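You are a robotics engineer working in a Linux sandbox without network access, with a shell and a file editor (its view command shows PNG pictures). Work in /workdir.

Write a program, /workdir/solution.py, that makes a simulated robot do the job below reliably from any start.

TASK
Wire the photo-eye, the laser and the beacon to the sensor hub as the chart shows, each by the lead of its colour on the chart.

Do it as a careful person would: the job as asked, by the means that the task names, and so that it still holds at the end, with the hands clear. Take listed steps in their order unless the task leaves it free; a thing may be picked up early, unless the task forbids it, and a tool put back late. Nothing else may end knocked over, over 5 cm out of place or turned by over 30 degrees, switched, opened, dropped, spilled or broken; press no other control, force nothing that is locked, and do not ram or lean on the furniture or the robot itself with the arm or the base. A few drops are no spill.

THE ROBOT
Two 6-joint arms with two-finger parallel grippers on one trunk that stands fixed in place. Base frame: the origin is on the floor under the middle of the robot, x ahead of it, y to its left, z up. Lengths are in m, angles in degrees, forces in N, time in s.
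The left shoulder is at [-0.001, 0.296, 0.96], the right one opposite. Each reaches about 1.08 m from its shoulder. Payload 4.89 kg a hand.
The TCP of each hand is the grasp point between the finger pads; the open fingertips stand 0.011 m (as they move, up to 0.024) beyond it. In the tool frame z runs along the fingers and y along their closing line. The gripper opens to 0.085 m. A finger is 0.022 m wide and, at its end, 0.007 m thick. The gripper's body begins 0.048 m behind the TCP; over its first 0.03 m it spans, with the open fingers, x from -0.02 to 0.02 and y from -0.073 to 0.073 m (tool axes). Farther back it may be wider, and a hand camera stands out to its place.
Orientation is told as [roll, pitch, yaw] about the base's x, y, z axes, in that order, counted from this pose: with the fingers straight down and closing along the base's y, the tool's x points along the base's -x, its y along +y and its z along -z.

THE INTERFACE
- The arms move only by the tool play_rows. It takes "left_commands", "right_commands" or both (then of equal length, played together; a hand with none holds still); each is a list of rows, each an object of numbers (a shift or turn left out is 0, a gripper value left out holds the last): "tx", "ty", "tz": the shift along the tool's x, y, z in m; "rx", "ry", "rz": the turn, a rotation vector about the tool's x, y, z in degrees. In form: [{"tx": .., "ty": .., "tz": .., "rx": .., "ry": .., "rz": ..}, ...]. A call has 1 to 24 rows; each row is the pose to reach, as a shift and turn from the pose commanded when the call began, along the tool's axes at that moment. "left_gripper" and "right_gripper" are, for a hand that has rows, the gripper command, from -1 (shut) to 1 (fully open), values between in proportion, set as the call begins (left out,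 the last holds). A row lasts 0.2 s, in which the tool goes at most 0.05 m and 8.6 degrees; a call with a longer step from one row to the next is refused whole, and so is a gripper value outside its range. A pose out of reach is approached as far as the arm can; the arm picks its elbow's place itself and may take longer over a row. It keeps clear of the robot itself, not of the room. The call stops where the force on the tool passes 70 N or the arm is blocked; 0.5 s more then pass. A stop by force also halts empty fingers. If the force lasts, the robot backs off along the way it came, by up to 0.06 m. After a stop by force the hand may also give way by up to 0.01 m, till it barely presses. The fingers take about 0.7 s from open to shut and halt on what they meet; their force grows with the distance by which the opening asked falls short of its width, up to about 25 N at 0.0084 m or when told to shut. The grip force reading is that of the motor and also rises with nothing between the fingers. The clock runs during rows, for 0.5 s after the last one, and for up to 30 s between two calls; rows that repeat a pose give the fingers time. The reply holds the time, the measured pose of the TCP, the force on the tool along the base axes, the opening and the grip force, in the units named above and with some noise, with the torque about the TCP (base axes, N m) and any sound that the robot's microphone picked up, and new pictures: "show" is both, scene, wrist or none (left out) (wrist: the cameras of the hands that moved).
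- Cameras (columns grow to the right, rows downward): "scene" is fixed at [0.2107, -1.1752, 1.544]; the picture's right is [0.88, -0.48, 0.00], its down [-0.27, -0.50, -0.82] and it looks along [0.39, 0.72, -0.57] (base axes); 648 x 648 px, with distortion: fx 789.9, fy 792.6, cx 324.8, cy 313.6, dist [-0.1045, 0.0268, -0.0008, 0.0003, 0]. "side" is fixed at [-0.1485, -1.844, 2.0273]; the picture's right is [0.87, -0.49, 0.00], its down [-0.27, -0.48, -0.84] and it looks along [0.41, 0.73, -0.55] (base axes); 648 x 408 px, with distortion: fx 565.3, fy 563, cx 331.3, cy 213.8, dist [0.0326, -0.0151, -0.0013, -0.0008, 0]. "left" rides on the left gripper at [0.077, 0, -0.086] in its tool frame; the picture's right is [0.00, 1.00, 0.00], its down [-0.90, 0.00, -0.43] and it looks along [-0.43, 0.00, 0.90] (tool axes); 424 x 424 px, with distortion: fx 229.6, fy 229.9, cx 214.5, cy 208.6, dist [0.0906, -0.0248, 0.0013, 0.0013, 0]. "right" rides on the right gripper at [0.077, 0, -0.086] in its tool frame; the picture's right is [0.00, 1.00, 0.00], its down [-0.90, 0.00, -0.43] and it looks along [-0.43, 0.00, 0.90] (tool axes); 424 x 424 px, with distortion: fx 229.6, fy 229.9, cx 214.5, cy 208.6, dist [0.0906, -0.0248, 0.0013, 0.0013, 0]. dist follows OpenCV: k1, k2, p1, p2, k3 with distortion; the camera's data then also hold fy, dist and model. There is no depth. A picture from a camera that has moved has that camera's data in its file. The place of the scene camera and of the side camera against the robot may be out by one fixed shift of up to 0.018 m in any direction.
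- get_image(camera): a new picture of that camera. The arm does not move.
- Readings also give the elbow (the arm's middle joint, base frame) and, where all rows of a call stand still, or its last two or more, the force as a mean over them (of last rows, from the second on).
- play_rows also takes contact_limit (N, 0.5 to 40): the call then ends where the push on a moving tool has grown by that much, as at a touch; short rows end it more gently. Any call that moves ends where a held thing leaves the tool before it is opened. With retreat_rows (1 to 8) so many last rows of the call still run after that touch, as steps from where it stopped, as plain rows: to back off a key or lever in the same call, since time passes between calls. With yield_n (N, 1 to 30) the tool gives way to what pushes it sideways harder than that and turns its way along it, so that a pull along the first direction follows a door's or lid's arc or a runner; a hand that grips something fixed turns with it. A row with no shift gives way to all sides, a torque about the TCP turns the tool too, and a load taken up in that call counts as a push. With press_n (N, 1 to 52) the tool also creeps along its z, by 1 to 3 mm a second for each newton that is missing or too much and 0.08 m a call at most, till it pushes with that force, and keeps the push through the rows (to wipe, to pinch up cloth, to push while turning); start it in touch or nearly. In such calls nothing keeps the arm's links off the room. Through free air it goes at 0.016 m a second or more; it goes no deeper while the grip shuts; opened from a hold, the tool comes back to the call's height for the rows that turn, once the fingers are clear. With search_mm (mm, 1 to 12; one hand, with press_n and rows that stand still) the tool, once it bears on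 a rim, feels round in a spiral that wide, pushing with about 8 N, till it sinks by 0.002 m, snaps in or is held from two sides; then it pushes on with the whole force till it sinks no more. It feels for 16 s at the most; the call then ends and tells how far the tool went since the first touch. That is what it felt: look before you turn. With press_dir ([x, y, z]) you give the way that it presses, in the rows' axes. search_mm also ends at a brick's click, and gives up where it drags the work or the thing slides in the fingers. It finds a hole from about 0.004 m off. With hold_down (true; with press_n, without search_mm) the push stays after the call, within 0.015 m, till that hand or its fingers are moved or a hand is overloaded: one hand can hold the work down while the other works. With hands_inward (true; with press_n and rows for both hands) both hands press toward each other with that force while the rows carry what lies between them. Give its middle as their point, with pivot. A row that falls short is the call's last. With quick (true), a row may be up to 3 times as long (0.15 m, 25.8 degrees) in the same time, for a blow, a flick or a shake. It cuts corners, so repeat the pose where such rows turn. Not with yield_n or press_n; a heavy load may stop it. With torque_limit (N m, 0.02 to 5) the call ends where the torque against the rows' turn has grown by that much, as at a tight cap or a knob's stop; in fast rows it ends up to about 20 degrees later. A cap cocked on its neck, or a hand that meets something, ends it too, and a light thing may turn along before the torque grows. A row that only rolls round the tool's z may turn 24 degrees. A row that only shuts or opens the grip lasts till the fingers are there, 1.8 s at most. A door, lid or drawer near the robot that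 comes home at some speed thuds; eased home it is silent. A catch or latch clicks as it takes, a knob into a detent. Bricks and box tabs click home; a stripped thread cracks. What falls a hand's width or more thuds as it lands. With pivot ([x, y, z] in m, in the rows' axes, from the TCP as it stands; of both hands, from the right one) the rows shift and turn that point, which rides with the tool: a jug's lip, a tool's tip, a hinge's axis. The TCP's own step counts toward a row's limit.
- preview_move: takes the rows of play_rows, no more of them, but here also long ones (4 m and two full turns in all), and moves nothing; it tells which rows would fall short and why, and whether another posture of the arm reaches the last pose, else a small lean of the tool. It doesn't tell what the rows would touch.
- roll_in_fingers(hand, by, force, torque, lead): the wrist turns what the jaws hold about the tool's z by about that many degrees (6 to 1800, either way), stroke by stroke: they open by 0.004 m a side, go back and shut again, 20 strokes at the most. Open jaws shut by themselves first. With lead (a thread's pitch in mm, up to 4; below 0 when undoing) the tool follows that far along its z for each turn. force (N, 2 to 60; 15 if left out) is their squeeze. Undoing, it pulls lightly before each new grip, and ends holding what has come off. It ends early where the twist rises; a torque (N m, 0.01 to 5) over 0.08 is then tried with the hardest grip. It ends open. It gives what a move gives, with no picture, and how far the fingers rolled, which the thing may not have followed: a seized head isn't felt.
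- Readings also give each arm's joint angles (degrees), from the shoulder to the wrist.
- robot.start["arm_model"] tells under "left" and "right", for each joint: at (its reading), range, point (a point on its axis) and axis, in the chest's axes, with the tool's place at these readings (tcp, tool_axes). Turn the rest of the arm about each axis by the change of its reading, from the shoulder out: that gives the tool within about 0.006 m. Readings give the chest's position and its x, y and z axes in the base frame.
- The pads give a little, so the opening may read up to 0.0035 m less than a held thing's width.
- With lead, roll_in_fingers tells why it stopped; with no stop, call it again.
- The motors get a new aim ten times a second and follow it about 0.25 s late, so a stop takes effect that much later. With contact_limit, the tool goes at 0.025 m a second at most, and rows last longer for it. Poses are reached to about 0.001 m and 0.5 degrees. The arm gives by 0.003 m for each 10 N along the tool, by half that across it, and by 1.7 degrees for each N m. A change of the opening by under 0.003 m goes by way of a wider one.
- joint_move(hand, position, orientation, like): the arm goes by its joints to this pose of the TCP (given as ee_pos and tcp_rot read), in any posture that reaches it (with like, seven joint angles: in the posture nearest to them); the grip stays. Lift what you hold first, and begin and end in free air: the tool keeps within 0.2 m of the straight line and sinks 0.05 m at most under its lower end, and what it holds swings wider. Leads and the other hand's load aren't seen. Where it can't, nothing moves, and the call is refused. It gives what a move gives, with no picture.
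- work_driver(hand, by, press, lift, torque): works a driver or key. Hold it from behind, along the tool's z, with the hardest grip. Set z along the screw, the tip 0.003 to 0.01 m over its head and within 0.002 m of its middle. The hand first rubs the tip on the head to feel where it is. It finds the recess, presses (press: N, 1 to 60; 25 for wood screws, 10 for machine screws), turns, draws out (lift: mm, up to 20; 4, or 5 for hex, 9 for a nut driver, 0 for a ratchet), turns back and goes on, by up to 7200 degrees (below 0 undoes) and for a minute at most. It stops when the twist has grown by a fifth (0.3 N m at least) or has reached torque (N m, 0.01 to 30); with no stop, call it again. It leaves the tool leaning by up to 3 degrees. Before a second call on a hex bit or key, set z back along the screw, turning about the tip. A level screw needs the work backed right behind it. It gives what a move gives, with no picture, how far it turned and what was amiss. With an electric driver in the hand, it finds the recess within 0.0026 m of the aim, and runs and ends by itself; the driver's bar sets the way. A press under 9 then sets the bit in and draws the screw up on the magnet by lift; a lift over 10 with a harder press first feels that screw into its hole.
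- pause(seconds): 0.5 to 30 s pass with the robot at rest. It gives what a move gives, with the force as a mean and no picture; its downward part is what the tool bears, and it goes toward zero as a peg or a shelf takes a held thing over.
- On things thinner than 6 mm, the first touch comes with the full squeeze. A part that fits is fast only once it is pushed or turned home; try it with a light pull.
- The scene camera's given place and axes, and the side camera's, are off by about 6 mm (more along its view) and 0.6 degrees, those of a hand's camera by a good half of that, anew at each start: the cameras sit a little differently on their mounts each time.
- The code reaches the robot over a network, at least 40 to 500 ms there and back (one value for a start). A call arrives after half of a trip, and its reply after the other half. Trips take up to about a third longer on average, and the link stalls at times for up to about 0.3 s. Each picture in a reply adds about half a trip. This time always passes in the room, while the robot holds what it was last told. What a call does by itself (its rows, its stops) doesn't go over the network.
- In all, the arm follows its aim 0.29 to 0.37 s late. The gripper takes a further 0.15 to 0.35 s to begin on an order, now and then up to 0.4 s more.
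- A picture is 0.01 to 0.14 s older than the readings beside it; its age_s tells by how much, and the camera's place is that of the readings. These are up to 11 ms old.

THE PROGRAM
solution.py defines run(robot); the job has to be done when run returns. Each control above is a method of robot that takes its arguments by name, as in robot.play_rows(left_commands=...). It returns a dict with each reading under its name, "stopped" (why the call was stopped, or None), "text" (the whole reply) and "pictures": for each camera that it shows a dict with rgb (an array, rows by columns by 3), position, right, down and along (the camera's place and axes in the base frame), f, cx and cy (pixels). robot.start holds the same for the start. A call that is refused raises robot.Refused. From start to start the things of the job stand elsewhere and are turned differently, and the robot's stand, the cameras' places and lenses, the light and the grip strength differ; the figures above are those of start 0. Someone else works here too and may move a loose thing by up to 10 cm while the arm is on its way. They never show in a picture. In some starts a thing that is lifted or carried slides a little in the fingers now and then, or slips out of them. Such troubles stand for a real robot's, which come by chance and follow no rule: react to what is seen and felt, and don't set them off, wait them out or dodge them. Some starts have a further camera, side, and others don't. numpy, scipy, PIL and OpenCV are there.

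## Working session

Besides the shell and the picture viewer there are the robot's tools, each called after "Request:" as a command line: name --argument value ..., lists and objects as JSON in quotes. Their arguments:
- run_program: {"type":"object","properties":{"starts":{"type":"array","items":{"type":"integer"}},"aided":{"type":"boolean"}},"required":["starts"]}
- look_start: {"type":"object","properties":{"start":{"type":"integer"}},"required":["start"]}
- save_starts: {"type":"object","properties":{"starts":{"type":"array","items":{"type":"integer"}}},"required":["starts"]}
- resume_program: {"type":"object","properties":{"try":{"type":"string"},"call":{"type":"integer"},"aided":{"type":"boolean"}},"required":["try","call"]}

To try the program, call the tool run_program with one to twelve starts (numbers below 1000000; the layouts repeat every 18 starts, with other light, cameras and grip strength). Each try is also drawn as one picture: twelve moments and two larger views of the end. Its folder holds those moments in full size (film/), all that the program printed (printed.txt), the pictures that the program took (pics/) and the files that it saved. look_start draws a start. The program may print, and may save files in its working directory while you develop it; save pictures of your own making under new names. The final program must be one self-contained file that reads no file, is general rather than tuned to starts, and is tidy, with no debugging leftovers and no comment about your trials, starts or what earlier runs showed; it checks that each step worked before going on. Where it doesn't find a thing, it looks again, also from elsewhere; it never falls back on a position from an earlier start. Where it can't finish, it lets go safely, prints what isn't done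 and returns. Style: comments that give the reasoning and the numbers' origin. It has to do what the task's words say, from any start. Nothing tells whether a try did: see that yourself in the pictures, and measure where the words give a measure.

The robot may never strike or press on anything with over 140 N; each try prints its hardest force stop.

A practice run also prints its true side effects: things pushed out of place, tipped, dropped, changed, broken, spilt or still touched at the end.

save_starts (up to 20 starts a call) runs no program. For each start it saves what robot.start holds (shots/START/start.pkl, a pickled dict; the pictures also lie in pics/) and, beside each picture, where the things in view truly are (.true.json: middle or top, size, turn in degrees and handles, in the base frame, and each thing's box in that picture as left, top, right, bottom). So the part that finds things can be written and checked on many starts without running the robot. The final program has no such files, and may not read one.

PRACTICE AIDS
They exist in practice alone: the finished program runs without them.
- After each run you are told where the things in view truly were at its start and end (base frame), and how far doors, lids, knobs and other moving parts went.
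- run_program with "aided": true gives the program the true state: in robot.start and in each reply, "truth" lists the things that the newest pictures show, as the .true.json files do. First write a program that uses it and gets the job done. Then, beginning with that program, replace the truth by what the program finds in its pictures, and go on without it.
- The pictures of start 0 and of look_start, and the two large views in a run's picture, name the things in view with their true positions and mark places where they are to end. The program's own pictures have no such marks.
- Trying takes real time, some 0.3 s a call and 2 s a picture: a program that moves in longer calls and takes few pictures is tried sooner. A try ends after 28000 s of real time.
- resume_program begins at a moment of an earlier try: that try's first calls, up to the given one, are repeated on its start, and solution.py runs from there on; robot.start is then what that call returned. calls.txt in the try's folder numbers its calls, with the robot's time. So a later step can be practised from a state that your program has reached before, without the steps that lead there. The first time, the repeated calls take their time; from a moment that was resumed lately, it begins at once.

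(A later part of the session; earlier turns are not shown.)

Request:
run_program --starts '[198,199,200,201,202,203,204,205,206,207,210,214]' --aided true

```text
start 198: the program ran to its end; ended at 600 s after 276 calls; force stops 0; side effects: none; picture: runs/009_start198/film.png
truly, at the start (base frame, m): yellow lead middle [0.711, -0.235, 0.724]; yellow plug middle [0.747, -0.014, 0.727], turned -9.0 degrees; yellow plug middle [0.667, -0.454, 0.727], turned 167.0 degrees; green lead middle [0.688, -0.344, 0.723]; green plug middle [0.649, -0.126, 0.727], turned 7.0 degrees; green plug middle [0.724, -0.562, 0.727], turned -176.0 degrees; orange lead middle [0.795, -0.385, 0.723]; orange plug middle [0.792, -0.161, 0.727], turned 1.0 degrees; orange plug middle [0.798, -0.609, 0.727], turned -179.0 degrees
truly, at the end (base frame, m): yellow lead middle [0.715, -0.191, 0.742]; yellow plug middle [0.814, -0.065, 0.766], turned -90.0 degrees; yellow plug middle [0.814, -0.328, 0.766], turned -90.0 degrees; green lead middle [0.713, -0.285, 0.744]; green plug middle [0.814, -0.165, 0.766], turned -90.0 degrees; green plug middle [0.814, -0.418, 0.766], turned -90.0 degrees; orange lead middle [0.716, -0.414, 0.746]; orange plug middle [0.813, -0.283, 0.765], turned -90.0 degrees; orange plug middle [0.813, -0.555, 0.765], turned -90.0 degrees; folded orange t-shirt middle [0.773, 0.204, 0.751], turned -89.0 degrees; folded yellow t-shirt middle [0.77, 0.207, 0.73], turned -91.0 degrees
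48 5 y:0.468 g:0.456 o:0.468
Moving the green lead, held 0.01 m from its plug. [-0.106 -0.239  0.007] -84 0.04 [-0.25  -0.639]
111 5 y:0.475 g:0.320! o:0.469
Moving the orange lead, held 0.13 m from its plug. [-0.026 -0.167  0.003] 86 0.2 [-0.135 -0.05 ]
160 5 y:0.420! g:0.372! o:0.473
Moving the orange lead, held 0.01 m from its plug. [-0.123 -0.17   0.006] -75 0.04 [-0.145 -0.748]
227 5 y:0.466 g:0.318! o:0.310!
Plugging the yellow lead in at y = 0.253. [-0.132  0.1    0.007] 79
   hover [ 0.0005 -0.0001  0.0007] 1 0.85
   push [-0.022   0.253   0.0624] snap
276 5 y:0.476 g:0.480 o:0.302! -22.2
Moving the green lead, held 0.01 m from its plug. [-0.231 -0.504  0.007] 80 0.04 [-0.25  -0.639]
325 5 y:0.476 g:0.380! o:0.310! -22.5
Plugging the yellow lead in at y = -0.010. [-0.179 -0.1    0.007] -86
   hover [-0.0001  0.0008  0.0009] -1 0.88
   push [-0.0199 -0.0093  0.0625] snap
376 5 y:0.478 g:0.376! o:0.304! -22.3 -22.1
385 7 y:0.478 g:0.474 o:0.479! -22.3 -22.1
Plugging the green lead in at y = 0.153. [-0.209 -0.203  0.007] 86
   hover [ 0.0005 -0.0002  0.0004] 0 0.9
   push [-0.02    0.1529  0.0623] snap
436 5 y:0.484 g:0.470 o:0.316! -21.8 -21.7 -21.9
Plugging the green lead in at y = -0.100. [-0.162 -0.186  0.007] -76
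   hover [0.     0.0007 0.0006] 0 0.91
   push [-0.0203 -0.0996  0.0626] snap
486 5 y:0.480 g:0.476 o:0.302! -22.1 -22.2 -21.9 -21.5
498 7 y:0.480 g:0.476 o:0.473 -22.1 -22.2 -21.9 -21.5
Plugging the orange lead in at y = 0.035. [-0.119 -0.313  0.007] 89
   hover [0.0004 0.0005 0.0009] 0 0.82
   push [-0.0214  0.0357  0.0619] snap
550 5 y:0.480 g:0.474 o:0.473 -22.2 -22.0 -21.7 -21.7 -22.1
Plugging the orange lead in at y = -0.237. [-0.18  -0.305  0.007] -81
   hover [0.     0.0006 0.0007] 0 0.79
   push [-0.0223 -0.237   0.062 ] snap
599 5 y:0.482 g:0.474 o:0.482 -21.8 -22.2 -21.6 -21.7 -21.9 -22.1
All three devices are wired.

start 199: the program ran to its end; ended at 516 s after 252 calls; force stops 0; side effects: none; picture: runs/009_start199/film.png
truly, at the start (base frame, m): yellow lead middle [0.628, -0.258, 0.723]; yellow plug middle [0.654, -0.035, 0.727], turned -7.0 degrees; yellow plug middle [0.61, -0.481, 0.727], turned 178.0 degrees; green lead middle [0.619, -0.266, 0.724]; green plug middle [0.589, -0.044, 0.727], turned 5.0 degrees; green plug middle [0.662, -0.486, 0.727], turned -165.0 degrees; orange lead middle [0.734, -0.266, 0.723]; orange plug middle [0.744, -0.043, 0.727], turned -2.0 degrees; orange plug middle [0.724, -0.49, 0.727], turned 178.0 degrees; folded orange t-shirt middle [0.723, 0.254, 0.751], turned -89.0 degrees
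truly, at the end (base frame, m): yellow lead middle [0.665, -0.141, 0.742]; yellow plug middle [0.764, -0.015, 0.766], turned -90.0 degrees; yellow plug middle [0.764, -0.277, 0.766], turned -90.0 degrees; green lead middle [0.663, -0.235, 0.743]; green plug middle [0.764, -0.115, 0.766], turned -90.0 degrees; green plug middle [0.764, -0.368, 0.766], turned -90.0 degrees; orange lead middle [0.667, -0.364, 0.747]; orange plug middle [0.764, -0.233, 0.766], turned -90.0 degrees; orange plug middle [0.764, -0.505, 0.766], turned -90.0 degrees; folded orange t-shirt middle [0.723, 0.254, 0.751], turned -89.0 degrees; folded yellow t-shirt middle [0.72, 0.258, 0.73], turned -91.0 degrees
44 5 y:0.468 g:0.466 o:0.468
Moving the green lead, held 0.01 m from its plug. [-0.118 -0.221  0.007] -74 0.04 [-0.25  -0.639]
106 5 y:0.470 g:0.376! o:0.472
Moving the orange lead, held 0.06 m from its plug. [-0.056 -0.181  0.003] 88 0.07 [-0.145 -0.698]
168 5 y:0.460 g:0.376! o:0.318!
Plugging the yellow lead in at y = 0.244. [-0.126  0.219  0.007] 85
   hover [-0.0006 -0.0011  0.0002] 0 0.87
   push [-0.0229  0.2445  0.0622] snap
213 5 y:0.484 g:0.374! o:0.320! -22.5
Plugging the yellow lead in at y = -0.018. [-0.185 -0.098  0.007] -86
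   hover [-0.      0.0001  0.0002] 0 0.89
   push [-0.021  -0.0178  0.0633] snap
260 5 y:0.482 g:0.374! o:0.316! -22.9 -22.2
268 7 y:0.482 g:0.466 o:0.468 -22.9 -22.2
Plugging the green lead in at y = 0.144. [-0.26  -0.199  0.009] 96
   hover [-0.0005 -0.0007 -0.001 ] 0 0.91
   push [-0.0219  0.1445  0.0627] snap
317 5 y:0.482 g:0.468 o:0.316! -22.3 -22.1 -22.1
Plugging the green lead in at y = -0.108. [-0.24  -0.184  0.007] -99
   hover [0.0003 0.     0.0006] 0 0.92
   push [-0.0214 -0.108   0.0629] snap
364 5 y:0.482 g:0.476 o:0.318! -22.4 -22.3 -22.2 -21.8
378 7 y:0.482 g:0.478 o:0.480 -22.4 -22.3 -22.2 -21.8
Plugging the orange lead in at y = 0.027. [-0.108 -0.306  0.008] 84
   hover [-0.0005 -0.0005 -0.0001] 1 0.86
   push [-0.0223  0.027   0.0623] snap
426 5 y:0.482 g:0.472 o:0.470 -22.4 -22.5 -22.2 -21.6 -22.2
Moving the orange lead, held 0.05 m from its plug. [-0.251 -0.253  0.003] 81 0.06 [-0.225 -0.23 ]
470 5 y:0.482 g:0.474 o:0.479 -22.6 -22.5 -22.2 -21.7 -22.2
Plugging the orange lead in at y = -0.245. [-0.225 -0.267  0.007] -87
   hover [0.0001 0.0002 0.0005] 0 0.84
   push [-0.0219 -0.2454  0.0628] snap
516 5 y:0.482 g:0.476 o:0.474 -22.2 -22.7 -22.3 -21.8 -22.1 -21.9
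All three devices are wired.

start 200: the program ran to its end; ended at 619 s after 289 calls; force stops 0; side effects: none; picture: runs/009_start200/film.png
truly, at the start (base frame, m): yellow lead middle [0.699, -0.204, 0.724]; yellow plug middle [0.711, 0.019, 0.727], turned -2.0 degrees; yellow plug middle [0.689, -0.427, 0.727], turned -180.0 degrees; green lead middle [0.646, -0.303, 0.723]; green plug middle [0.642, -0.079, 0.727], turned 1.0 degrees; green plug middle [0.65, -0.527, 0.727], turned -179.0 degrees; orange lead middle [0.716, -0.352, 0.724]; orange plug middle [0.727, -0.13, 0.728], turned -5.0 degrees; orange plug middle [0.709, -0.575, 0.727], turned 179.0 degrees; folded orange t-shirt middle [0.723, 0.254, 0.751], turned -89.0 degrees
truly, at the end (base frame, m): yellow lead middle [0.665, -0.144, 0.742]; yellow plug middle [0.764, -0.015, 0.766], turned -90.0 degrees; yellow plug middle [0.764, -0.277, 0.766], turned -90.0 degrees; green lead middle [0.662, -0.234, 0.744]; green plug middle [0.764, -0.115, 0.766], turned -90.0 degrees; green plug middle [0.764, -0.367, 0.766], turned -91.0 degrees; orange lead middle [0.667, -0.363, 0.748]; orange plug middle [0.764, -0.232, 0.766], turned -90.0 degrees; orange plug middle [0.764, -0.505, 0.766], turned -90.0 degrees; outer mould wall middle [0.78, -0.91, 0.745], turned -90.0 degrees; brass wing nut middle [0.72, -0.92, 0.731], turned -90.0 degrees; outer mould wall middle [0.83, -0.91, 0.745], turned -90.0 degrees; middle mould wall middle [0.88, -0.91, 0.745], turned -90.0 degrees
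47 5 y:0.468 g:0.464 o:0.472
Moving the green lead, held 0.01 m from its plug. [-0.13  -0.262  0.007] -87 0.04 [-0.25  -0.639]
110 5 y:0.468 g:0.386! o:0.472
Moving the orange lead, held 0.01 m from its plug. [-0.071 -0.309  0.008] 90 0.04 [-0.145 -0.748]
173 5 y:0.470 g:0.386! o:0.326!
Plugging the yellow lead in at y = 0.245. [-0.086 -0.163  0.007] 85
   hover [-0.0001  0.0004  0.0005] 2 0.87
   push [-0.0209  0.2442  0.0626] snap
225 5 y:0.478 g:0.386! o:0.468 -21.7
Moving the orange lead, held 0.01 m from its plug. [-0.144 -0.323  0.008] -83 0.04 [-0.145 -0.748]
286 5 y:0.474 g:0.388! o:0.314! -22.5
Plugging the yellow lead in at y = -0.018. [-0.127 -0.123  0.007] -88
   hover [0.0005 0.0002 0.0006] 0 0.87
   push [-0.0221 -0.0185  0.0632] snap
337 5 y:0.486 g:0.384! o:0.302! -22.6 -22.9
346 7 y:0.486 g:0.468 o:0.469 -22.6 -22.9
Plugging the green lead in at y = 0.145. [-0.176 -0.202  0.007] 87
   hover [-0.0002 -0.0002  0.0006] 0 0.9
   push [-0.0211  0.1443  0.0622] snap
397 5 y:0.488 g:0.468 o:0.316! -22.3 -22.6 -22.1
Plugging the green lead in at y = -0.108. [-0.22  -0.192  0.007] -91
   hover [0.0006 0.0007 0.0002] 0 0.91
   push [-0.0211 -0.108   0.0627] snap
447 5 y:0.482 g:0.474 o:0.304! -22.5 -22.6 -22.1 -21.8
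460 7 y:0.482 g:0.480 o:0.519! -22.5 -22.6 -22.1 -21.8
478 12 y:0.486 g:0.478 o:0.483 -22.6 -22.6 -22.2 -21.8
Plugging the orange lead in at y = 0.027. [-0.083 -0.318  0.007] 79
   hover [-0.0001  0.0009  0.0007] 2 0.84
   push [-0.0198  0.0269  0.0625] snap
534 5 y:0.482 g:0.476 o:0.476 -22.2 -22.8 -22.1 -22.0 -22.3
Plugging the orange lead in at y = -0.245. [-0.171 -0.291  0.008] -75
   hover [ 0.0007  0.0005 -0.    ] 0 0.84
   push [-0.0202 -0.2456  0.0623] snap
585 5 y:0.484 g:0.476 o:0.478 -22.7 -22.6 -22.3 -21.8 -22.3 -22.2
Pushing a yellow plug home again.
   push [-0.0234  0.2438  0.0629] None
618 5 y:0.484 g:0.472 o:0.475 -22.2 -22.7 -22.1 -22.0 -22.3 -22.0
All three devices are wired.

start 201: the program ran to its end; ended at 583 s after 258 calls; force stops 0; side effects: none; picture: runs/009_start201/film.png
truly, at the start (base frame, m): yellow lead middle [0.698, -0.244, 0.723]; yellow plug middle [0.716, -0.024, 0.727], turned -11.0 degrees; yellow plug middle [0.696, -0.465, 0.727], turned 179.0 degrees; green lead middle [0.624, -0.319, 0.723]; green plug middle [0.617, -0.095, 0.727], turned 2.0 degrees; green plug middle [0.631, -0.542, 0.727], turned -178.0 degrees; orange lead middle [0.758, -0.371, 0.726]; orange plug middle [0.742, -0.148, 0.727], turned -176.0 degrees; orange plug middle [0.754, -0.595, 0.727], turned -4.0 degrees; folded orange t-shirt middle [0.723, 0.254, 0.751], turned -89.0 degrees; folded yellow t-shirt middle [0.72, 0.258, 0.73], turned -91.0 degrees
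truly, at the end (base frame, m): yellow lead middle [0.666, -0.141, 0.743]; yellow plug middle [0.764, -0.015, 0.766], turned -89.0 degrees; yellow plug middle [0.764, -0.278, 0.766], turned -90.0 degrees; green lead middle [0.663, -0.235, 0.743]; green plug middle [0.764, -0.115, 0.766], turned -90.0 degrees; green plug middle [0.764, -0.367, 0.766], turned -90.0 degrees; orange lead middle [0.666, -0.364, 0.748]; orange plug middle [0.764, -0.233, 0.766], turned -90.0 degrees; orange plug middle [0.764, -0.505, 0.766], turned -90.0 degrees; folded orange t-shirt middle [0.723, 0.254, 0.751], turned -89.0 degrees; folded yellow t-shirt middle [0.72, 0.258, 0.73], turned -91.0 degrees
50 5 y:0.468 g:0.466 o:0.474
Moving the green lead, held 0.01 m from its plug. [-0.149 -0.279  0.007] -87 0.04 [-0.25  -0.639]
113 5 y:0.466 g:0.372! o:0.470
Moving the orange lead, held 0.18 m from its plug. [-0.027 -0.164  0.003] 88 0.22 [-0.255  0.01 ]
169 5 y:0.468 g:0.372! o:0.473
Moving the orange lead, held 0.01 m from its plug. [-0.194 -0.145  0.007] -50 0.04 [-0.145 -0.748]
240 5 y:0.464 g:0.376! o:0.314!
Plugging the yellow lead in at y = 0.243. [-0.085  0.121  0.007] 87
   hover [0.0003 0.0004 0.0004] 2 0.86
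   push [-0.023   0.2435  0.0626] snap
290 5 y:0.474 g:0.372! o:0.314! -22.8
Plugging the yellow lead in at y = -0.020. [-0.142 -0.1    0.006] -72
   hover [-0.0009  0.      0.0011] 0 0.88
   push [-0.0216 -0.0193  0.0621] snap
342 5 y:0.484 g:0.368! o:0.312! -22.2 -22.5
351 7 y:0.484 g:0.464 o:0.470 -22.2 -22.5
Plugging the green lead in at y = 0.143. [-0.147 -0.214  0.007] 78
   hover [ 0.0001 -0.0002  0.0009] 0 0.9
   push [-0.0259  0.1433  0.0618] snap
405 5 y:0.485 g:0.466 o:0.312! -23.0 -22.0 -22.0
Plugging the green lead in at y = -0.110. [-0.22  -0.188  0.006] -92
   hover [-0.0007  0.0002  0.0011] 0 0.92
   push [-0.0208 -0.1088  0.0622] snap
460 5 y:0.480 g:0.474 o:0.312! -22.0 -22.3 -21.7 -21.2
474 7 y:0.480 g:0.474 o:0.482 -22.0 -22.3 -21.7 -21.2
Plugging the orange lead in at y = 0.025. [-0.085 -0.317  0.007] 83
   hover [0.0004 0.0011 0.0002] 1 0.83
   push [-0.0228  0.0261  0.0617] snap
529 5 y:0.484 g:0.474 o:0.468 -22.3 -22.2 -21.7 -21.0 -22.3
Plugging the orange lead in at y = -0.247. [-0.183 -0.3    0.006] -80
   hover [-0.0007  0.0004  0.0014] 0 0.82
   push [-0.0206 -0.2463  0.0615] snap
583 5 y:0.486 g:0.476 o:0.488 -22.5 -22.4 -21.8 -21.2 -22.2 -21.8
All three devices are wired.

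start 202: the program ran to its end; ended at 1097 s after 478 calls; force stops 0; side effects: orange sensor lead is still touched; picture: runs/009_start202/film.png
truly, at the start (base frame, m): yellow lead middle [0.707, -0.189, 0.723]; yellow plug middle [0.709, 0.035, 0.727], turned 0.0 degrees; yellow plug middle [0.706, -0.413, 0.727], turned 180.0 degrees; green lead middle [0.66, -0.365, 0.723]; green plug middle [0.644, -0.141, 0.727], turned 4.0 degrees; green plug middle [0.675, -0.588, 0.727], turned -176.0 degrees; orange lead middle [0.752, -0.343, 0.723]; orange plug middle [0.75, -0.119, 0.727], turned 0.0 degrees; orange plug middle [0.753, -0.567, 0.727], turned -180.0 degrees
truly, at the end (base frame, m): yellow lead middle [0.665, -0.14, 0.743]; yellow plug middle [0.764, -0.015, 0.766], turned -90.0 degrees; yellow plug middle [0.764, -0.277, 0.766], turned -90.0 degrees; green lead middle [0.663, -0.235, 0.744]; green plug middle [0.764, -0.115, 0.766], turned -90.0 degrees; green plug middle [0.764, -0.368, 0.766], turned -90.0 degrees; orange lead middle [0.581, -0.266, 0.791]; orange plug middle [0.764, -0.233, 0.766], turned 91.0 degrees; orange plug middle [0.434, -0.322, 0.719], turned 13.0 degrees
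45 -0.748]
The grasp failed, with the fingers 0.0032 m open at [ 0.005 -0.346  0.024].
408 5 y:0.482 g:0.470 o:0.476! -22.9 -22.7 -22.1
421 7 y:0.482 g:0.472 o:0.360! -22.9 -22.7 -22.1
440 12 y:0.478 g:0.478 o:0.360! -22.8 -22.3 -22.1
Moving the orange lead, held 0.07 m from its plug. [-0.06  -0.298  0.003] -39 0.09 [-0.105 -0.35 ]
494 5 y:0.488 g:0.464 o:0.476 -22.8 -22.4 -22.0
Moving the orange lead, held 0.01 m from its plug. [-0.04  -0.505  0.009] -78 0.05 [-0.145 -0.748]
551 5 y:0.484 g:0.470 o:0.286! -22.4 -22.5 -21.8
Plugging the green lead in at y = -0.107. [-0.185 -0.213  0.007] -95
   hover [0.0005 0.0007 0.0002] 0 0.91
   push [-0.0214 -0.1065  0.0623] snap
602 5 y:0.485 g:0.472 o:0.278! -23.0 -22.6 -22.2 -21.7
614 7 y:0.485 g:0.472 o:0.468 -23.0 -22.6 -22.2 -21.7
Plugging the orange lead in at y = 0.028. [-0.253 -0.328  0.007] 107
   hover [ 0.0005 -0.0004  0.0003] -1 0.78
   push [-0.0227  0.0285  0.062 ] snap
667 5 y:0.483 g:0.476 o:0.420! -22.6 -22.7 -22.2 -21.8 -22.2
676 7 y:0.483 g:0.476 o:0.420! -22.6 -22.7 -22.2 -21.8 -22.2
695 12 y:0.480 g:0.480 o:0.420! -22.7 -22.3 -22.2 -21.8 -22.4
Moving the orange lead, held 0.05 m from its plug. [-0.283 -0.172  0.003] 63 0.06 [-0.225 -0.14 ]
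746 5 y:0.482 g:0.478 o:0.472 -22.3 -22.6 -22.0 -21.8 -22.6
Moving the orange lead, held 0.05 m from its plug. [-0.257 -0.196  0.003] -81 0.06 [-0.255 -0.2  ]
794 5 y:0.486 g:0.472 o:0.476 -22.6 -22.6 -22.1 -21.9 -22.5
Moving the orange lead, held 0.01 m from its plug. [-0.259 -0.239  0.015] -87 0.07 [-0.255 -0.23 ]
840 5 y:0.484 g:0.478 o:0.474 -22.0 -22.7 -22.1 -22.0 -22.4
Moving the orange lead, held 0.10 m from its plug. [-0.266 -0.143  0.003] -80 0.12 [-0.255 -0.14 ]
888 5 y:0.484 g:0.470 o:0.472 -22.8 -23.0 -22.1 -21.6 -22.5
Moving the orange lead, held 0.01 m from its plug. [-0.286 -0.228  0.018] 89 0.08 [-0.255 -0.23 ]
934 5 y:0.494 g:0.478 o:0.470 -22.1 -22.8 -21.9 -21.9 -22.4
Moving the orange lead, held 0.16 m from its plug. [-0.243 -0.122  0.003] 79 0.18 [-0.225 -0.08 ]
980 5 y:0.480 g:0.480 o:0.473 -22.9 -22.8 -22.3 -21.7 -22.7
Moving the orange lead, held 0.12 m from its plug. [-0.287 -0.122  0.003] 80 0.13 [-0.255 -0.08 ]
1028 5 y:0.486 g:0.472 o:0.340! -22.7 -22.6 -22.2 -22.1 -22.5
1040 7 y:0.486 g:0.472 o:0.340! -22.7 -22.6 -22.2 -22.1 -22.5
1060 12 y:0.482 g:0.478 o:0.334! -22.9 -22.4 -22.2 -21.9 -22.6
Moving the orange lead, held 0.05 m from its plug. [-0.276 -0.033  0.003] 37 0.06 [-0.225 -0.02 ]
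Not wired: beacon; too many attempts failed.

start 203: the program ran to its end; ended at 518 s after 258 calls; force stops 0; side effects: none; picture: runs/009_start203/film.png
truly, at the start (base frame, m): yellow lead middle [0.683, -0.177, 0.723]; yellow plug middle [0.683, 0.046, 0.727], turned 1.0 degrees; yellow plug middle [0.674, -0.4, 0.727], turned 176.0 degrees; green lead middle [0.633, -0.24, 0.723]; green plug middle [0.634, -0.017, 0.727], turned -2.0 degrees; green plug middle [0.634, -0.464, 0.727], turned -180.0 degrees; orange lead middle [0.679, -0.304, 0.724]; orange plug middle [0.654, -0.087, 0.727], turned -5.0 degrees; orange plug middle [0.727, -0.52, 0.727], turned -173.0 degrees
truly, at the end (base frame, m): yellow lead middle [0.665, -0.14, 0.743]; yellow plug middle [0.764, -0.015, 0.766], turned -90.0 degrees; yellow plug middle [0.764, -0.277, 0.766], turned -90.0 degrees; green lead middle [0.663, -0.235, 0.744]; green plug middle [0.764, -0.115, 0.766], turned -90.0 degrees; green plug middle [0.764, -0.368, 0.766], turned -90.0 degrees; orange lead middle [0.666, -0.363, 0.748]; orange plug middle [0.764, -0.233, 0.766], turned -90.0 degrees; orange plug middle [0.764, -0.505, 0.766], turned -90.0 degrees; folded orange t-shirt middle [0.723, 0.254, 0.751], turned -89.0 degrees; folded yellow t-shirt middle [0.72, 0.258, 0.73], turned -91.0 degrees
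43 5 y:0.464 g:0.464 o:0.464
Moving the green lead, held 0.01 m from its plug. [-0.146 -0.198  0.007] -88 0.04 [-0.25  -0.639]
104 5 y:0.462 g:0.382! o:0.456
Moving the orange lead, held 0.07 m from its plug. [-0.063 -0.191  0.003] -85 0.09 [-0.195 -0.11 ]
150 5 y:0.468 g:0.374! o:0.464
Moving the orange lead, held 0.01 m from its plug. [-0.189 -0.175  0.007] -83 0.04 [-0.145 -0.748]
215 5 y:0.464 g:0.380! o:0.312!
Plugging the yellow lead in at y = 0.246. [-0.096  0.301  0.005] 92
   hover [-0.0004 -0.0002  0.0025] 0 0.86
   push [-0.0224  0.2464  0.0617] snap
262 5 y:0.468 g:0.380! o:0.314! -22.4
Plugging the yellow lead in at y = -0.016. [-0.12  -0.097  0.006] -67
   hover [0.0003 0.0006 0.0016] 0 0.89
   push [-0.0213 -0.016   0.0618] snap
308 5 y:0.482 g:0.380! o:0.314! -22.6 -22.1
316 7 y:0.482 g:0.460 o:0.468 -22.6 -22.1
Plugging the green lead in at y = 0.146. [-0.144 -0.217  0.007] 74
   hover [-0.0004 -0.0001  0.0009] 0 0.88
   push [-0.0202  0.1465  0.0616] snap
365 5 y:0.478 g:0.468 o:0.310! -22.4 -22.0 -22.0
Plugging the green lead in at y = -0.106. [-0.216 -0.191  0.007] -90
   hover [0.0003 0.0013 0.0008] 0 0.9
   push [-0.0209 -0.1059  0.062 ] snap
413 5 y:0.478 g:0.476 o:0.312! -22.3 -21.9 -21.7 -21.9
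425 7 y:0.478 g:0.478 o:0.468 -22.3 -21.9 -21.7 -21.9
Plugging the orange lead in at y = 0.029. [-0.126 -0.313  0.006] 92
   hover [0.0003 0.0003 0.0016] 0 0.79
   push [-0.0215  0.0289  0.0619] snap
474 5 y:0.480 g:0.474 o:0.473 -22.6 -22.4 -22.3 -21.9 -22.5
Plugging the orange lead in at y = -0.243. [-0.102 -0.231  0.006] -37
   hover [0.0002 0.     0.0014] 0 0.76
   push [-0.023  -0.2434  0.0624] snap
518 5 y:0.495 g:0.476 o:0.476 -22.4 -22.0 -22.2 -21.6 -22.3 -22.2
All three devices are wired.

start 204: the program ran to its end; ended at 675 s after 315 calls; force stops 0; side effects: none; picture: runs/009_start204/film.png
truly, at the start (base frame, m): yellow lead middle [0.64, -0.221, 0.724]; yellow plug middle [0.699, -0.005, 0.727], turned -13.0 degrees; yellow plug middle [0.592, -0.44, 0.727], turned 171.0 degrees; green lead middle [0.638, -0.351, 0.723]; green plug middle [0.606, -0.131, 0.727], turned 3.0 degrees; green plug middle [0.675, -0.57, 0.727], turned -171.0 degrees; orange lead middle [0.716, -0.327, 0.723]; orange plug middle [0.706, -0.103, 0.727], turned 3.0 degrees; orange plug middle [0.727, -0.55, 0.727], turned -177.0 degrees
truly, at the end (base frame, m): yellow lead middle [0.666, -0.143, 0.742]; yellow plug middle [0.764, -0.015, 0.766], turned -90.0 degrees; yellow plug middle [0.764, -0.277, 0.766], turned -90.0 degrees; green lead middle [0.663, -0.235, 0.742]; green plug middle [0.764, -0.115, 0.766], turned -90.0 degrees; green plug middle [0.764, -0.367, 0.766], turned -90.0 degrees; orange lead middle [0.667, -0.364, 0.746]; orange plug middle [0.764, -0.233, 0.766], turned -90.0 degrees; orange plug middle [0.764, -0.505, 0.766], turned -90.0 degrees; folded orange t-shirt middle [0.723, 0.254, 0.751], turned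 -89.0 degrees; folded yellow t-shirt middle [0.72, 0.258, 0.73], turned -91.0 degrees
45 5 y:0.470 g:0.473 o:0.485
Moving the green lead, held 0.01 m from its plug. [-0.105 -0.306  0.008] -80 0.04 [-0.25  -0.639]
104 5 y:0.416! g:0.366! o:0.483!
116 7 y:0.468 g:0.464 o:0.466
Moving the orange lead, held 0.12 m from its plug. [-0.052 -0.178  0.003] 81 0.18 [-0.135 -0.08 ]
167 5 y:0.466 g:0.374! o:0.466
Moving the orange lead, held 0.01 m from its plug. [-0.124 -0.187  0.007] -74 0.04 [-0.145 -0.748]
232 5 y:0.462 g:0.276! o:0.316!
Plugging the yellow lead in at y = 0.245. [-0.117  0.067  0.007] 82
   hover [-0.0004  0.0002  0.0009] 1 0.85
   push [-0.0221  0.2446  0.062 ] snap
279 5 y:0.474 g:0.410! o:0.306! -21.7
288 7 y:0.474 g:0.408! o:0.468 -21.7
306 12 y:0.480 g:0.464 o:0.466 -21.9
Moving the green lead, held 0.01 m from its plug. [-0.228 -0.419  0.007] 89 0.04 [-0.25  -0.639]
362 5 y:0.469 g:0.358! o:0.308! -21.6
Plugging the yellow lead in at y = -0.018. [-0.198 -0.105  0.006] -101
   hover [0.0002 0.0005 0.0014] 0 0.88
   push [-0.0217 -0.0178  0.062 ] snap
411 5 y:0.480 g:0.348! o:0.302! -22.1 -21.6
419 7 y:0.480 g:0.466 o:0.488 -22.1 -21.6
Plugging the green lead in at y = 0.144. [-0.194 -0.202  0.006] 84
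   hover [-0.0009 -0.0004  0.0011] 1 0.9
   push [-0.0215  0.1445  0.0617] snap
468 5 y:0.480 g:0.468 o:0.306! -22.1 -21.8 -21.5
Plugging the green lead in at y = -0.108. [-0.232 -0.188  0.006] -95
   hover [-0.0001  0.0004  0.0013] 0 0.91
   push [-0.0214 -0.1079  0.0618] snap
516 5 y:0.478 g:0.474 o:0.308! -21.5 -21.7 -21.2 -21.0
530 7 y:0.478 g:0.474 o:0.468 -21.5 -21.7 -21.2 -21.0
Plugging the orange lead in at y = 0.027. [-0.157 -0.311  0.007] 96
   hover [-0.0005 -0.0005  0.0003] 1 0.84
   push [-0.023   0.027   0.0622] snap
580 5 y:0.488 g:0.476 o:0.476 -21.7 -22.2 -21.4 -21.1 -22.0
Moving the orange lead, held 0.05 m from its plug. [-0.268 -0.247  0.003] 78 0.06 [-0.225 -0.23 ]
624 5 y:0.485 g:0.474 o:0.474 -21.3 -21.9 -21.6 -21.2 -22.0
Plugging the orange lead in at y = -0.245. [-0.224 -0.267  0.006] -87
   hover [-0.0003  0.0007  0.0013] 0 0.81
   push [-0.0224 -0.2452  0.0621] snap
674 5 y:0.477 g:0.476 o:0.479 -21.2 -22.5 -21.4 -21.2 -22.0 -21.5
All three devices are wired.

start 205: the program ran to its end; ended at 580 s after 279 calls; force stops 0; side effects: none; picture: runs/009_start205/film.png
truly, at the start (base frame, m): yellow lead middle [0.636, -0.186, 0.723]; yellow plug middle [0.617, 0.037, 0.727], turned 5.0 degrees; yellow plug middle [0.655, -0.409, 0.727], turned -175.0 degrees; green lead middle [0.617, -0.311, 0.723]; green plug middle [0.603, -0.088, 0.727], turned 4.0 degrees; green plug middle [0.631, -0.535, 0.727], turned -176.0 degrees; orange lead middle [0.686, -0.305, 0.723]; orange plug middle [0.671, -0.082, 0.727], turned 4.0 degrees; orange plug middle [0.7, -0.528, 0.727], turned -176.0 degrees; folded orange t-shirt middle [0.673, 0.254, 0.751], turned -89.0 degrees
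truly, at the end (base frame, m): yellow lead middle [0.615, -0.14, 0.742]; yellow plug middle [0.714, -0.015, 0.766], turned -90.0 degrees; yellow plug middle [0.714, -0.277, 0.766], turned -90.0 degrees; green lead middle [0.613, -0.235, 0.744]; green plug middle [0.714, -0.115, 0.766], turned -90.0 degrees; green plug middle [0.714, -0.367, 0.766], turned -91.0 degrees; orange lead middle [0.618, -0.374, 0.752]; orange plug middle [0.714, -0.233, 0.765], turned 90.0 degrees; orange plug middle [0.714, -0.505, 0.766], turned 90.0 degrees; folded orange t-shirt middle [0.673, 0.254, 0.751], turned -89.0 degrees; folded yellow t-shirt middle [0.67, 0.258, 0.73], turned -91.0 degrees
44 5 y:0.469 g:0.466 o:0.468
Moving the green lead, held 0.01 m from its plug. [-0.099 -0.27   0.007] -85 0.04 [-0.25  -0.639]
105 5 y:0.466 g:0.374! o:0.468
Moving the orange lead, held 0.10 m from its plug. [-0.034 -0.174  0.003] 85 0.12 [-0.195 -0.02 ]
155 5 y:0.464 g:0.374! o:0.470
Moving the orange lead, held 0.01 m from its plug. [-0.196 -0.112  0.007] 89 0.04 [-0.145 -0.748]
223 5 y:0.466 g:0.370! o:0.308!
Plugging the yellow lead in at y = 0.244. [-0.122  0.12   0.006] 91
   hover [ 0.0002 -0.      0.0012] 1 0.85
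   push [-0.0224  0.2438  0.0612] snap
270 5 y:0.476 g:0.366! o:0.302! -22.9
Plugging the yellow lead in at y = -0.019. [-0.161 -0.096  0.007] -76
   hover [-0.0006  0.0004  0.0009] 0 0.89
   push [-0.0231 -0.0186  0.0618] snap
319 5 y:0.484 g:0.374! o:0.304! -23.3 -22.5
327 7 y:0.484 g:0.464 o:0.517! -23.3 -22.5
Plugging the green lead in at y = 0.144. [-0.202 -0.205  0.006] 85
   hover [-0.     -0.0002  0.0013] 1 0.91
   push [-0.0214  0.1439  0.0621] snap
377 5 y:0.482 g:0.468 o:0.308! -22.8 -22.3 -22.6
Plugging the green lead in at y = -0.108. [-0.243 -0.184  0.007] -98
   hover [-0.0003  0.      0.0004] 0 0.91
   push [-0.0216 -0.1085  0.0625] snap
427 5 y:0.484 g:0.476 o:0.308! -22.7 -22.4 -22.3 -21.7
439 7 y:0.484 g:0.478 o:0.474 -22.7 -22.4 -22.3 -21.7
Plugging the orange lead in at y = 0.026. [-0.112 -0.316  0.007] 83
   hover [0.0009 0.0006 0.0003] 0 0.84
   push [-0.0217  0.0262  0.0609] snap
488 5 y:0.484 g:0.472 o:0.476 -22.6 -22.5 -22.5 -21.6 -22.9
Moving the orange lead, held 0.05 m from its plug. [-0.054 -0.261  0.008] -34 0.12 [-0.105 -0.26 ]
532 5 y:0.480 g:0.476 o:0.476 -22.5 -22.7 -22.1 -21.7 -22.4
Plugging the orange lead in at y = -0.246. [-0.084 -0.327  0.01 ] -67
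   hover [ 0.0018 -0.0009 -0.0021] 2 0.84
   push [-0.0244 -0.246   0.0617] snap
580 5 y:0.484 g:0.476 o:0.478 -22.6 -22.7 -22.2 -21.8 -22.7 -21.9
All three devices are wired.

start 206: the program ran to its end; ended at 528 s after 257 calls; force stops 0; side effects: none; picture: runs/009_start206/film.png
truly, at the start (base frame, m): yellow lead middle [0.645, -0.258, 0.724]; yellow plug middle [0.683, -0.037, 0.727], turned -6.0 degrees; yellow plug middle [0.61, -0.479, 0.727], turned 176.0 degrees; green lead middle [0.636, -0.339, 0.723]; green plug middle [0.593, -0.12, 0.727], turned 20.0 degrees; green plug middle [0.641, -0.561, 0.727], turned 175.0 degrees; orange lead middle [0.743, -0.259, 0.723]; orange plug middle [0.743, -0.036, 0.727], turned 0.0 degrees; orange plug middle [0.742, -0.483, 0.727], turned 180.0 degrees; folded orange t-shirt middle [0.723, 0.254, 0.751], turned -89.0 degrees
truly, at the end (base frame, m): yellow lead middle [0.665, -0.142, 0.742]; yellow plug middle [0.764, -0.015, 0.766], turned -90.0 degrees; yellow plug middle [0.764, -0.277, 0.766], turned -90.0 degrees; green lead middle [0.663, -0.235, 0.743]; green plug middle [0.764, -0.115, 0.766], turned -90.0 degrees; green plug middle [0.764, -0.368, 0.766], turned -90.0 degrees; orange lead middle [0.667, -0.364, 0.747]; orange plug middle [0.764, -0.233, 0.766], turned -89.0 degrees; orange plug middle [0.764, -0.505, 0.766], turned -90.0 degrees; folded orange t-shirt middle [0.723, 0.254, 0.751], turned -89.0 degrees; folded yellow t-shirt middle [0.72, 0.258, 0.73], turned -91.0 degrees
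44 5 y:0.464 g:0.462 o:0.466
Moving the green lead, held 0.01 m from its plug. [-0.138 -0.299  0.007] 87 0.04 [-0.25  -0.639]
103 5 y:0.466 g:0.382! o:0.468
Moving the orange lead, held 0.05 m from its plug. [-0.04  -0.181  0.003] -86 0.06 [-0.145 -0.71 ]
168 5 y:0.470 g:0.388! o:0.314!
Plugging the yellow lead in at y = 0.242. [-0.119  0.091  0.007] 80
   hover [0.0001 0.0003 0.0009] 1 0.83
   push [-0.0215  0.2428  0.062 ] snap
215 5 y:0.467 g:0.468 o:0.310! -22.3
Moving the green lead, held 0.01 m from its plug. [-0.231 -0.424  0.007] 89 0.04 [-0.25  -0.639]
265 5 y:0.467 g:0.380! o:0.310! -22.3
Plugging the yellow lead in at y = -0.020. [-0.169 -0.112  0.007] -92
   hover [0.0001 0.0007 0.001 ] 0 0.88
   push [-0.0198 -0.0198  0.0625] snap
315 5 y:0.484 g:0.376! o:0.306! -22.2 -22.2
322 7 y:0.484 g:0.468 o:0.470 -22.2 -22.2
Plugging the green lead in at y = 0.142. [-0.206 -0.202  0.006] 86
   hover [0.0002 0.     0.0011] 0 0.89
   push [-0.0202  0.1426  0.0621] snap
372 5 y:0.481 g:0.472 o:0.308! -21.8 -22.6 -21.9
Plugging the green lead in at y = -0.110. [-0.243 -0.186  0.007] -98
   hover [-0.0002  0.0004  0.0001] 0 0.91
   push [-0.0213 -0.1097  0.0624] snap
420 5 y:0.480 g:0.478 o:0.306! -22.2 -22.4 -22.0 -21.5
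432 7 y:0.480 g:0.480 o:0.482 -22.2 -22.4 -22.0 -21.5
Plugging the orange lead in at y = 0.025. [-0.128 -0.316  0.007] 89
   hover [0.0005 0.0002 0.0004] 0 0.84
   push [-0.0214  0.0247  0.0623] snap
480 5 y:0.480 g:0.476 o:0.472 -22.4 -22.3 -21.9 -21.6 -22.4
Plugging the orange lead in at y = -0.247. [-0.181 -0.309  0.008] -80
   hover [-0.0002  0.0005 -0.0001] 0 0.81
   push [-0.0193 -0.2472  0.0624] snap
528 5 y:0.482 g:0.476 o:0.480 -22.3 -22.2 -22.0 -21.4 -22.3 -21.9
All three devices are wired.

start 207: the program ran to its end; ended at 1163 s after 540 calls; force stops 0; side effects: none; picture: runs/009_start207/film.png
truly, at the start (base frame, m): yellow lead middle [0.752, -0.263, 0.726]; yellow plug middle [0.729, -0.044, 0.727], turned 14.0 degrees; yellow plug middle [0.704, -0.474, 0.727], turned 153.0 degrees; green lead middle [0.619, -0.294, 0.723]; green plug middle [0.626, -0.07, 0.727], turned -2.0 degrees; green plug middle [0.612, -0.517, 0.727], turned 178.0 degrees; orange lead middle [0.754, -0.331, 0.725]; orange plug middle [0.756, -0.108, 0.727], turned 0.0 degrees; orange plug middle [0.717, -0.548, 0.727], turned 161.0 degrees
truly, at the end (base frame, m): yellow lead middle [0.665, -0.191, 0.743]; yellow plug middle [0.764, -0.065, 0.766], turned -90.0 degrees; yellow plug middle [0.764, -0.328, 0.766], turned -90.0 degrees; green lead middle [0.663, -0.285, 0.744]; green plug middle [0.764, -0.165, 0.766], turned -90.0 degrees; green plug middle [0.764, -0.418, 0.766], turned -90.0 degrees; orange lead middle [0.548, -0.307, 0.733]; orange plug middle [0.763, -0.284, 0.765], turned 92.0 degrees; orange plug middle [0.404, -0.327, 0.607], turned -67.0 degrees
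 -23.3
Moving the orange lead, held 0.06 m from its plug. [-0.193 -0.009  0.036] 20 0.4 [-0.105 -0.08 ]
Drawing the orange lead ended early: stopped in row 4 (right hand): the force on the tool changed by as much as was asked; the  [-0.193 -0.007  0.095]
757 5 y:0.481 g:0.470 o:0.244! -22.9 -22.0 -22.4 -21.8 -23.4
767 7 y:0.481 g:0.470 o:0.244! -22.9 -22.0 -22.4 -21.8 -23.4
786 12 y:0.480 g:0.478 o:0.246! -22.7 -22.4 -22.5 -22.0 -23.6
Pushing a orange plug home again.
   push [-0.0238  0.0283  0.0639] None
825 5 y:0.484 g:0.478 o:0.252! -21.8 -22.5 -22.4 -21.8 -22.7
835 7 y:0.484 g:0.480 o:0.252! -21.8 -22.5 -22.4 -21.8 -22.7
853 12 y:0.484 g:0.478 o:0.250! -22.1 -22.1 -22.3 -21.7 -22.6
Moving the orange lead, held 0.01 m from its plug. [-0.267 -0.01   0.021] -2 0.3 [-0.165 -0.05 ]
The grasp failed, with the fingers 0.0033 m open at [-0.267 -0.012  0.031].
894 5 y:0.493 g:0.474 o:0.254! -22.5 -22.2 -22.4 -21.8 -22.6
903 7 y:0.493 g:0.474 o:0.254! -22.5 -22.2 -22.4 -21.8 -22.6
921 12 y:0.484 g:0.472 o:0.252! -22.5 -22.1 -22.3 -21.8 -22.7
Moving the orange lead, held 0.01 m from its plug. [-0.268 -0.01   0.022] -2 0.5 [-0.165 -0.05 ]
The grasp failed, with the fingers 0.0032 m open at [-0.268 -0.011  0.033].
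960 5 y:0.484 g:0.474 o:0.252! -22.0 -22.4 -22.2 -22.0 -22.7
970 7 y:0.484 g:0.474 o:0.252! -22.0 -22.4 -22.2 -22.0 -22.7
988 12 y:0.484 g:0.476 o:0.248! -22.5 -22.1 -22.1 -21.8 -22.6
Moving the orange lead, held 0.06 m from its plug. [-0.193  0.001  0.032] 16 0.58 [-0.105  0.13 ]
Drawing the orange lead ended early: stopped in row 4 (right hand): the force on the tool changed by as much as was asked; the  [-0.192  0.002  0.094]
1034 5 y:0.489 g:0.474 o:0.246! -21.9 -22.1 -22.0 -21.9 -22.8
1044 7 y:0.489 g:0.474 o:0.246! -21.9 -22.1 -22.0 -21.9 -22.8
1063 12 y:0.482 g:0.478 o:0.244! -22.3 -22.0 -22.0 -21.7 -23.0
Moving the orange lead, held 0.01 m from its plug. [-0.266 -0.002  0.022] -5 0.5 [-0.165 -0.05 ]
The grasp failed, with the fingers 0.0030 m open at [-0.266 -0.003  0.033].
1102 5 y:0.482 g:0.472 o:0.250! -22.2 -22.4 -22.2 -22.0 -22.9
1111 7 y:0.482 g:0.472 o:0.250! -22.2 -22.4 -22.2 -22.0 -22.9
1130 12 y:0.480 g:0.476 o:0.248! -22.4 -22.2 -22.1 -21.9 -23.0
Moving the orange lead, held 0.05 m from its plug. [-0.2    0.002  0.032] 14 0.78 [-0.105  0.01 ]
Drawing the orange lead ended early: stopped in row 5 (right hand): the force on the tool changed by as much as was asked; the  [-0.198  0.003  0.096]
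Not wired: beacon; too many attempts failed.

start 210: the program ran to its end; ended at 527 s after 238 calls; force stops 0; side effects: none; picture: runs/009_start210/film.png
truly, at the start (base frame, m): yellow lead middle [0.695, -0.194, 0.723]; yellow plug middle [0.66, 0.028, 0.727], turned 11.0 degrees; yellow plug middle [0.745, -0.413, 0.727], turned -160.0 degrees; green lead middle [0.629, -0.341, 0.723]; green plug middle [0.607, -0.119, 0.727], turned 6.0 degrees; green plug middle [0.651, -0.564, 0.727], turned -174.0 degrees; orange lead middle [0.707, -0.341, 0.724]; orange plug middle [0.716, -0.121, 0.728], turned -11.0 degrees; orange plug middle [0.712, -0.564, 0.727], turned 178.0 degrees; folded orange t-shirt middle [0.723, 0.254, 0.751], turned -89.0 degrees
truly, at the end (base frame, m): yellow lead middle [0.666, -0.14, 0.742]; yellow plug middle [0.764, -0.015, 0.766], turned -90.0 degrees; yellow plug middle [0.764, -0.277, 0.766], turned -90.0 degrees; green lead middle [0.664, -0.235, 0.742]; green plug middle [0.764, -0.115, 0.766], turned -90.0 degrees; green plug middle [0.764, -0.367, 0.766], turned -90.0 degrees; orange lead middle [0.667, -0.363, 0.745]; orange plug middle [0.764, -0.233, 0.766], turned -90.0 degrees; orange plug middle [0.764, -0.505, 0.765], turned -90.0 degrees; folded orange t-shirt middle [0.723, 0.254, 0.751], turned -89.0 degrees; folded yellow t-shirt middle [0.72, 0.258, 0.73], turned -91.0 degrees
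51 5 y:0.468 g:0.464 o:0.472
Moving the green lead, held 0.01 m from its plug. [-0.129 -0.302  0.007] -83 0.04 [-0.25  -0.639]
114 5 y:0.468 g:0.372! o:0.472
Moving the orange lead, held 0.05 m from its plug. [-0.068 -0.264  0.003] 88 0.06 [-0.145 -0.71 ]
179 5 y:0.466 g:0.374! o:0.310!
Plugging the yellow lead in at y = 0.242. [-0.114  0.145  0.007] 94
   hover [-0.0001 -0.0003  0.0005] 1 0.87
   push [-0.0217  0.2422  0.0614] snap
233 5 y:0.470 g:0.378! o:0.312! -21.3
Plugging the yellow lead in at y = -0.020. [-0.151 -0.102  0.006] -73
   hover [0.0003 0.0001 0.001 ] 0 0.9
   push [-0.0205 -0.0199  0.0614] snap
286 5 y:0.487 g:0.372! o:0.306! -21.1 -22.2
296 7 y:0.487 g:0.468 o:0.472 -21.1 -22.2
Plugging the green lead in at y = 0.142. [-0.16  -0.209  0.007] 77
   hover [-0.0003 -0.0004  0.0009] 1 0.9
   push [-0.0217  0.1424  0.0615] snap
351 5 y:0.492 g:0.470 o:0.314! -22.0 -22.1 -21.8
Plugging the green lead in at y = -0.110. [-0.213 -0.195  0.007] -92
   hover [0.0005 0.0002 0.0007] 0 0.9
   push [-0.0205 -0.1101  0.0617] snap
404 5 y:0.485 g:0.476 o:0.306! -21.8 -21.9 -21.8 -21.6
418 7 y:0.485 g:0.476 o:0.474 -21.8 -21.9 -21.8 -21.6
Plugging the orange lead in at y = 0.025. [-0.09  -0.315  0.006] 82
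   hover [-0.0001 -0.0001  0.001 ] 0 0.85
   push [-0.0208  0.0248  0.0614] snap
473 5 y:0.486 g:0.476 o:0.474 -21.9 -22.1 -21.9 -21.4 -22.0
Plugging the orange lead in at y = -0.248. [-0.206 -0.31   0.007] -88
   hover [0.0002 0.0002 0.0009] -1 0.81
   push [-0.0216 -0.2475  0.0609] snap
526 5 y:0.491 g:0.476 o:0.474 -21.4 -22.0 -21.8 -21.6 -21.9 -21.8
All three devices are wired.

start 214: the program ran to its end; ended at 621 s after 289 calls; force stops 0; side effects: none; picture: runs/009_start214/film.png
truly, at the start (base frame, m): yellow lead middle [0.663, -0.176, 0.724]; yellow plug middle [0.705, 0.044, 0.727], turned -10.0 degrees; yellow plug middle [0.616, -0.394, 0.728], turned 166.0 degrees; green lead middle [0.641, -0.348, 0.723]; green plug middle [0.658, -0.125, 0.727], turned -6.0 degrees; green plug middle [0.623, -0.57, 0.727], turned 176.0 degrees; orange lead middle [0.728, -0.311, 0.723]; orange plug middle [0.734, -0.088, 0.727], turned -1.0 degrees; orange plug middle [0.723, -0.535, 0.727], turned 179.0 degrees
truly, at the end (base frame, m): yellow lead middle [0.665, -0.142, 0.741]; yellow plug middle [0.764, -0.015, 0.766], turned -90.0 degrees; yellow plug middle [0.763, -0.278, 0.765], turned -90.0 degrees; green lead middle [0.663, -0.235, 0.741]; green plug middle [0.763, -0.115, 0.765], turned -89.0 degrees; green plug middle [0.764, -0.367, 0.766], turned -90.0 degrees; orange lead middle [0.667, -0.363, 0.746]; orange plug middle [0.764, -0.233, 0.766], turned -90.0 degrees; orange plug middle [0.764, -0.505, 0.766], turned -90.0 degrees; folded orange t-shirt middle [0.723, 0.254, 0.751], turned -89.0 degrees; folded yellow t-shirt middle [0.72, 0.258, 0.73], turned -91.0 degrees
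47 5 y:0.474 g:0.458 o:0.462
Moving the green lead, held 0.01 m from its plug. [-0.158 -0.302  0.008] 87 0.04 [-0.25  -0.639]
105 5 y:0.472 g:0.376! o:0.462
Moving the orange lead, held 0.11 m from its plug. [-0.05  -0.163  0.003] 77 0.12 [-0.105 -0.08 ]
152 5 y:0.410! g:0.374! o:0.468
Moving the orange lead, held 0.01 m from its plug. [-0.101 -0.184  0.007] -78 0.04 [-0.145 -0.748]
218 5 y:0.464 g:0.316! o:0.306!
Plugging the yellow lead in at y = 0.248. [-0.124  0.094  0.007] 83
   hover [0.0003 0.0004 0.0009] 1 0.84
   push [-0.0215  0.2481  0.062 ] snap
267 5 y:0.414! g:0.414! o:0.304! -22.3
275 7 y:0.414! g:0.408! o:0.470 -22.3
293 12 y:0.482 g:0.412! o:0.468 -22.5
Moving the green lead, held 0.01 m from its plug. [-0.224 -0.417  0.007] 89 0.04 [-0.25  -0.639]
351 5 y:0.472 g:0.372! o:0.304! -22.2
Plugging the yellow lead in at y = -0.014. [-0.171 -0.107  0.007] -91
   hover [0.0002 0.     0.0004] 0 0.86
   push [-0.0202 -0.0149  0.0614] snap
402 5 y:0.487 g:0.372! o:0.304! -22.2 -23.1
410 7 y:0.487 g:0.468 o:0.472 -22.2 -23.1
Plugging the green lead in at y = 0.148. [-0.205 -0.201  0.007] 87
   hover [ 0.0004 -0.0002  0.0003] 0 0.9
   push [-0.0204  0.1478  0.0612] snap
461 5 y:0.482 g:0.468 o:0.306! -22.3 -22.9 -22.5
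Plugging the green lead in at y = -0.104. [-0.215 -0.189  0.007] -90
   hover [0.0002 0.0005 0.0006] 0 0.91
   push [-0.0207 -0.1045  0.0622] snap
510 5 y:0.488 g:0.474 o:0.302! -21.9 -23.0 -22.7 -22.2
524 7 y:0.488 g:0.474 o:0.470 -21.9 -23.0 -22.7 -22.2
Plugging the orange lead in at y = 0.031. [-0.096 -0.317  0.007] 85
   hover [0.0003 0.0003 0.0007] 0 0.85
   push [-0.021   0.0303  0.0622] snap
573 5 y:0.484 g:0.474 o:0.472 -22.0 -22.8 -22.5 -22.0 -22.3
Plugging the orange lead in at y = -0.242. [-0.148 -0.295  0.007] -70
   hover [ 0.0004 -0.0001  0.0003] 0 0.84
   push [-0.0213 -0.2424  0.0616] snap
621 5 y:0.487 g:0.474 o:0.474 -22.1 -23.4 -22.6 -22.3 -22.3 -22.7
All three devices are wired.
```

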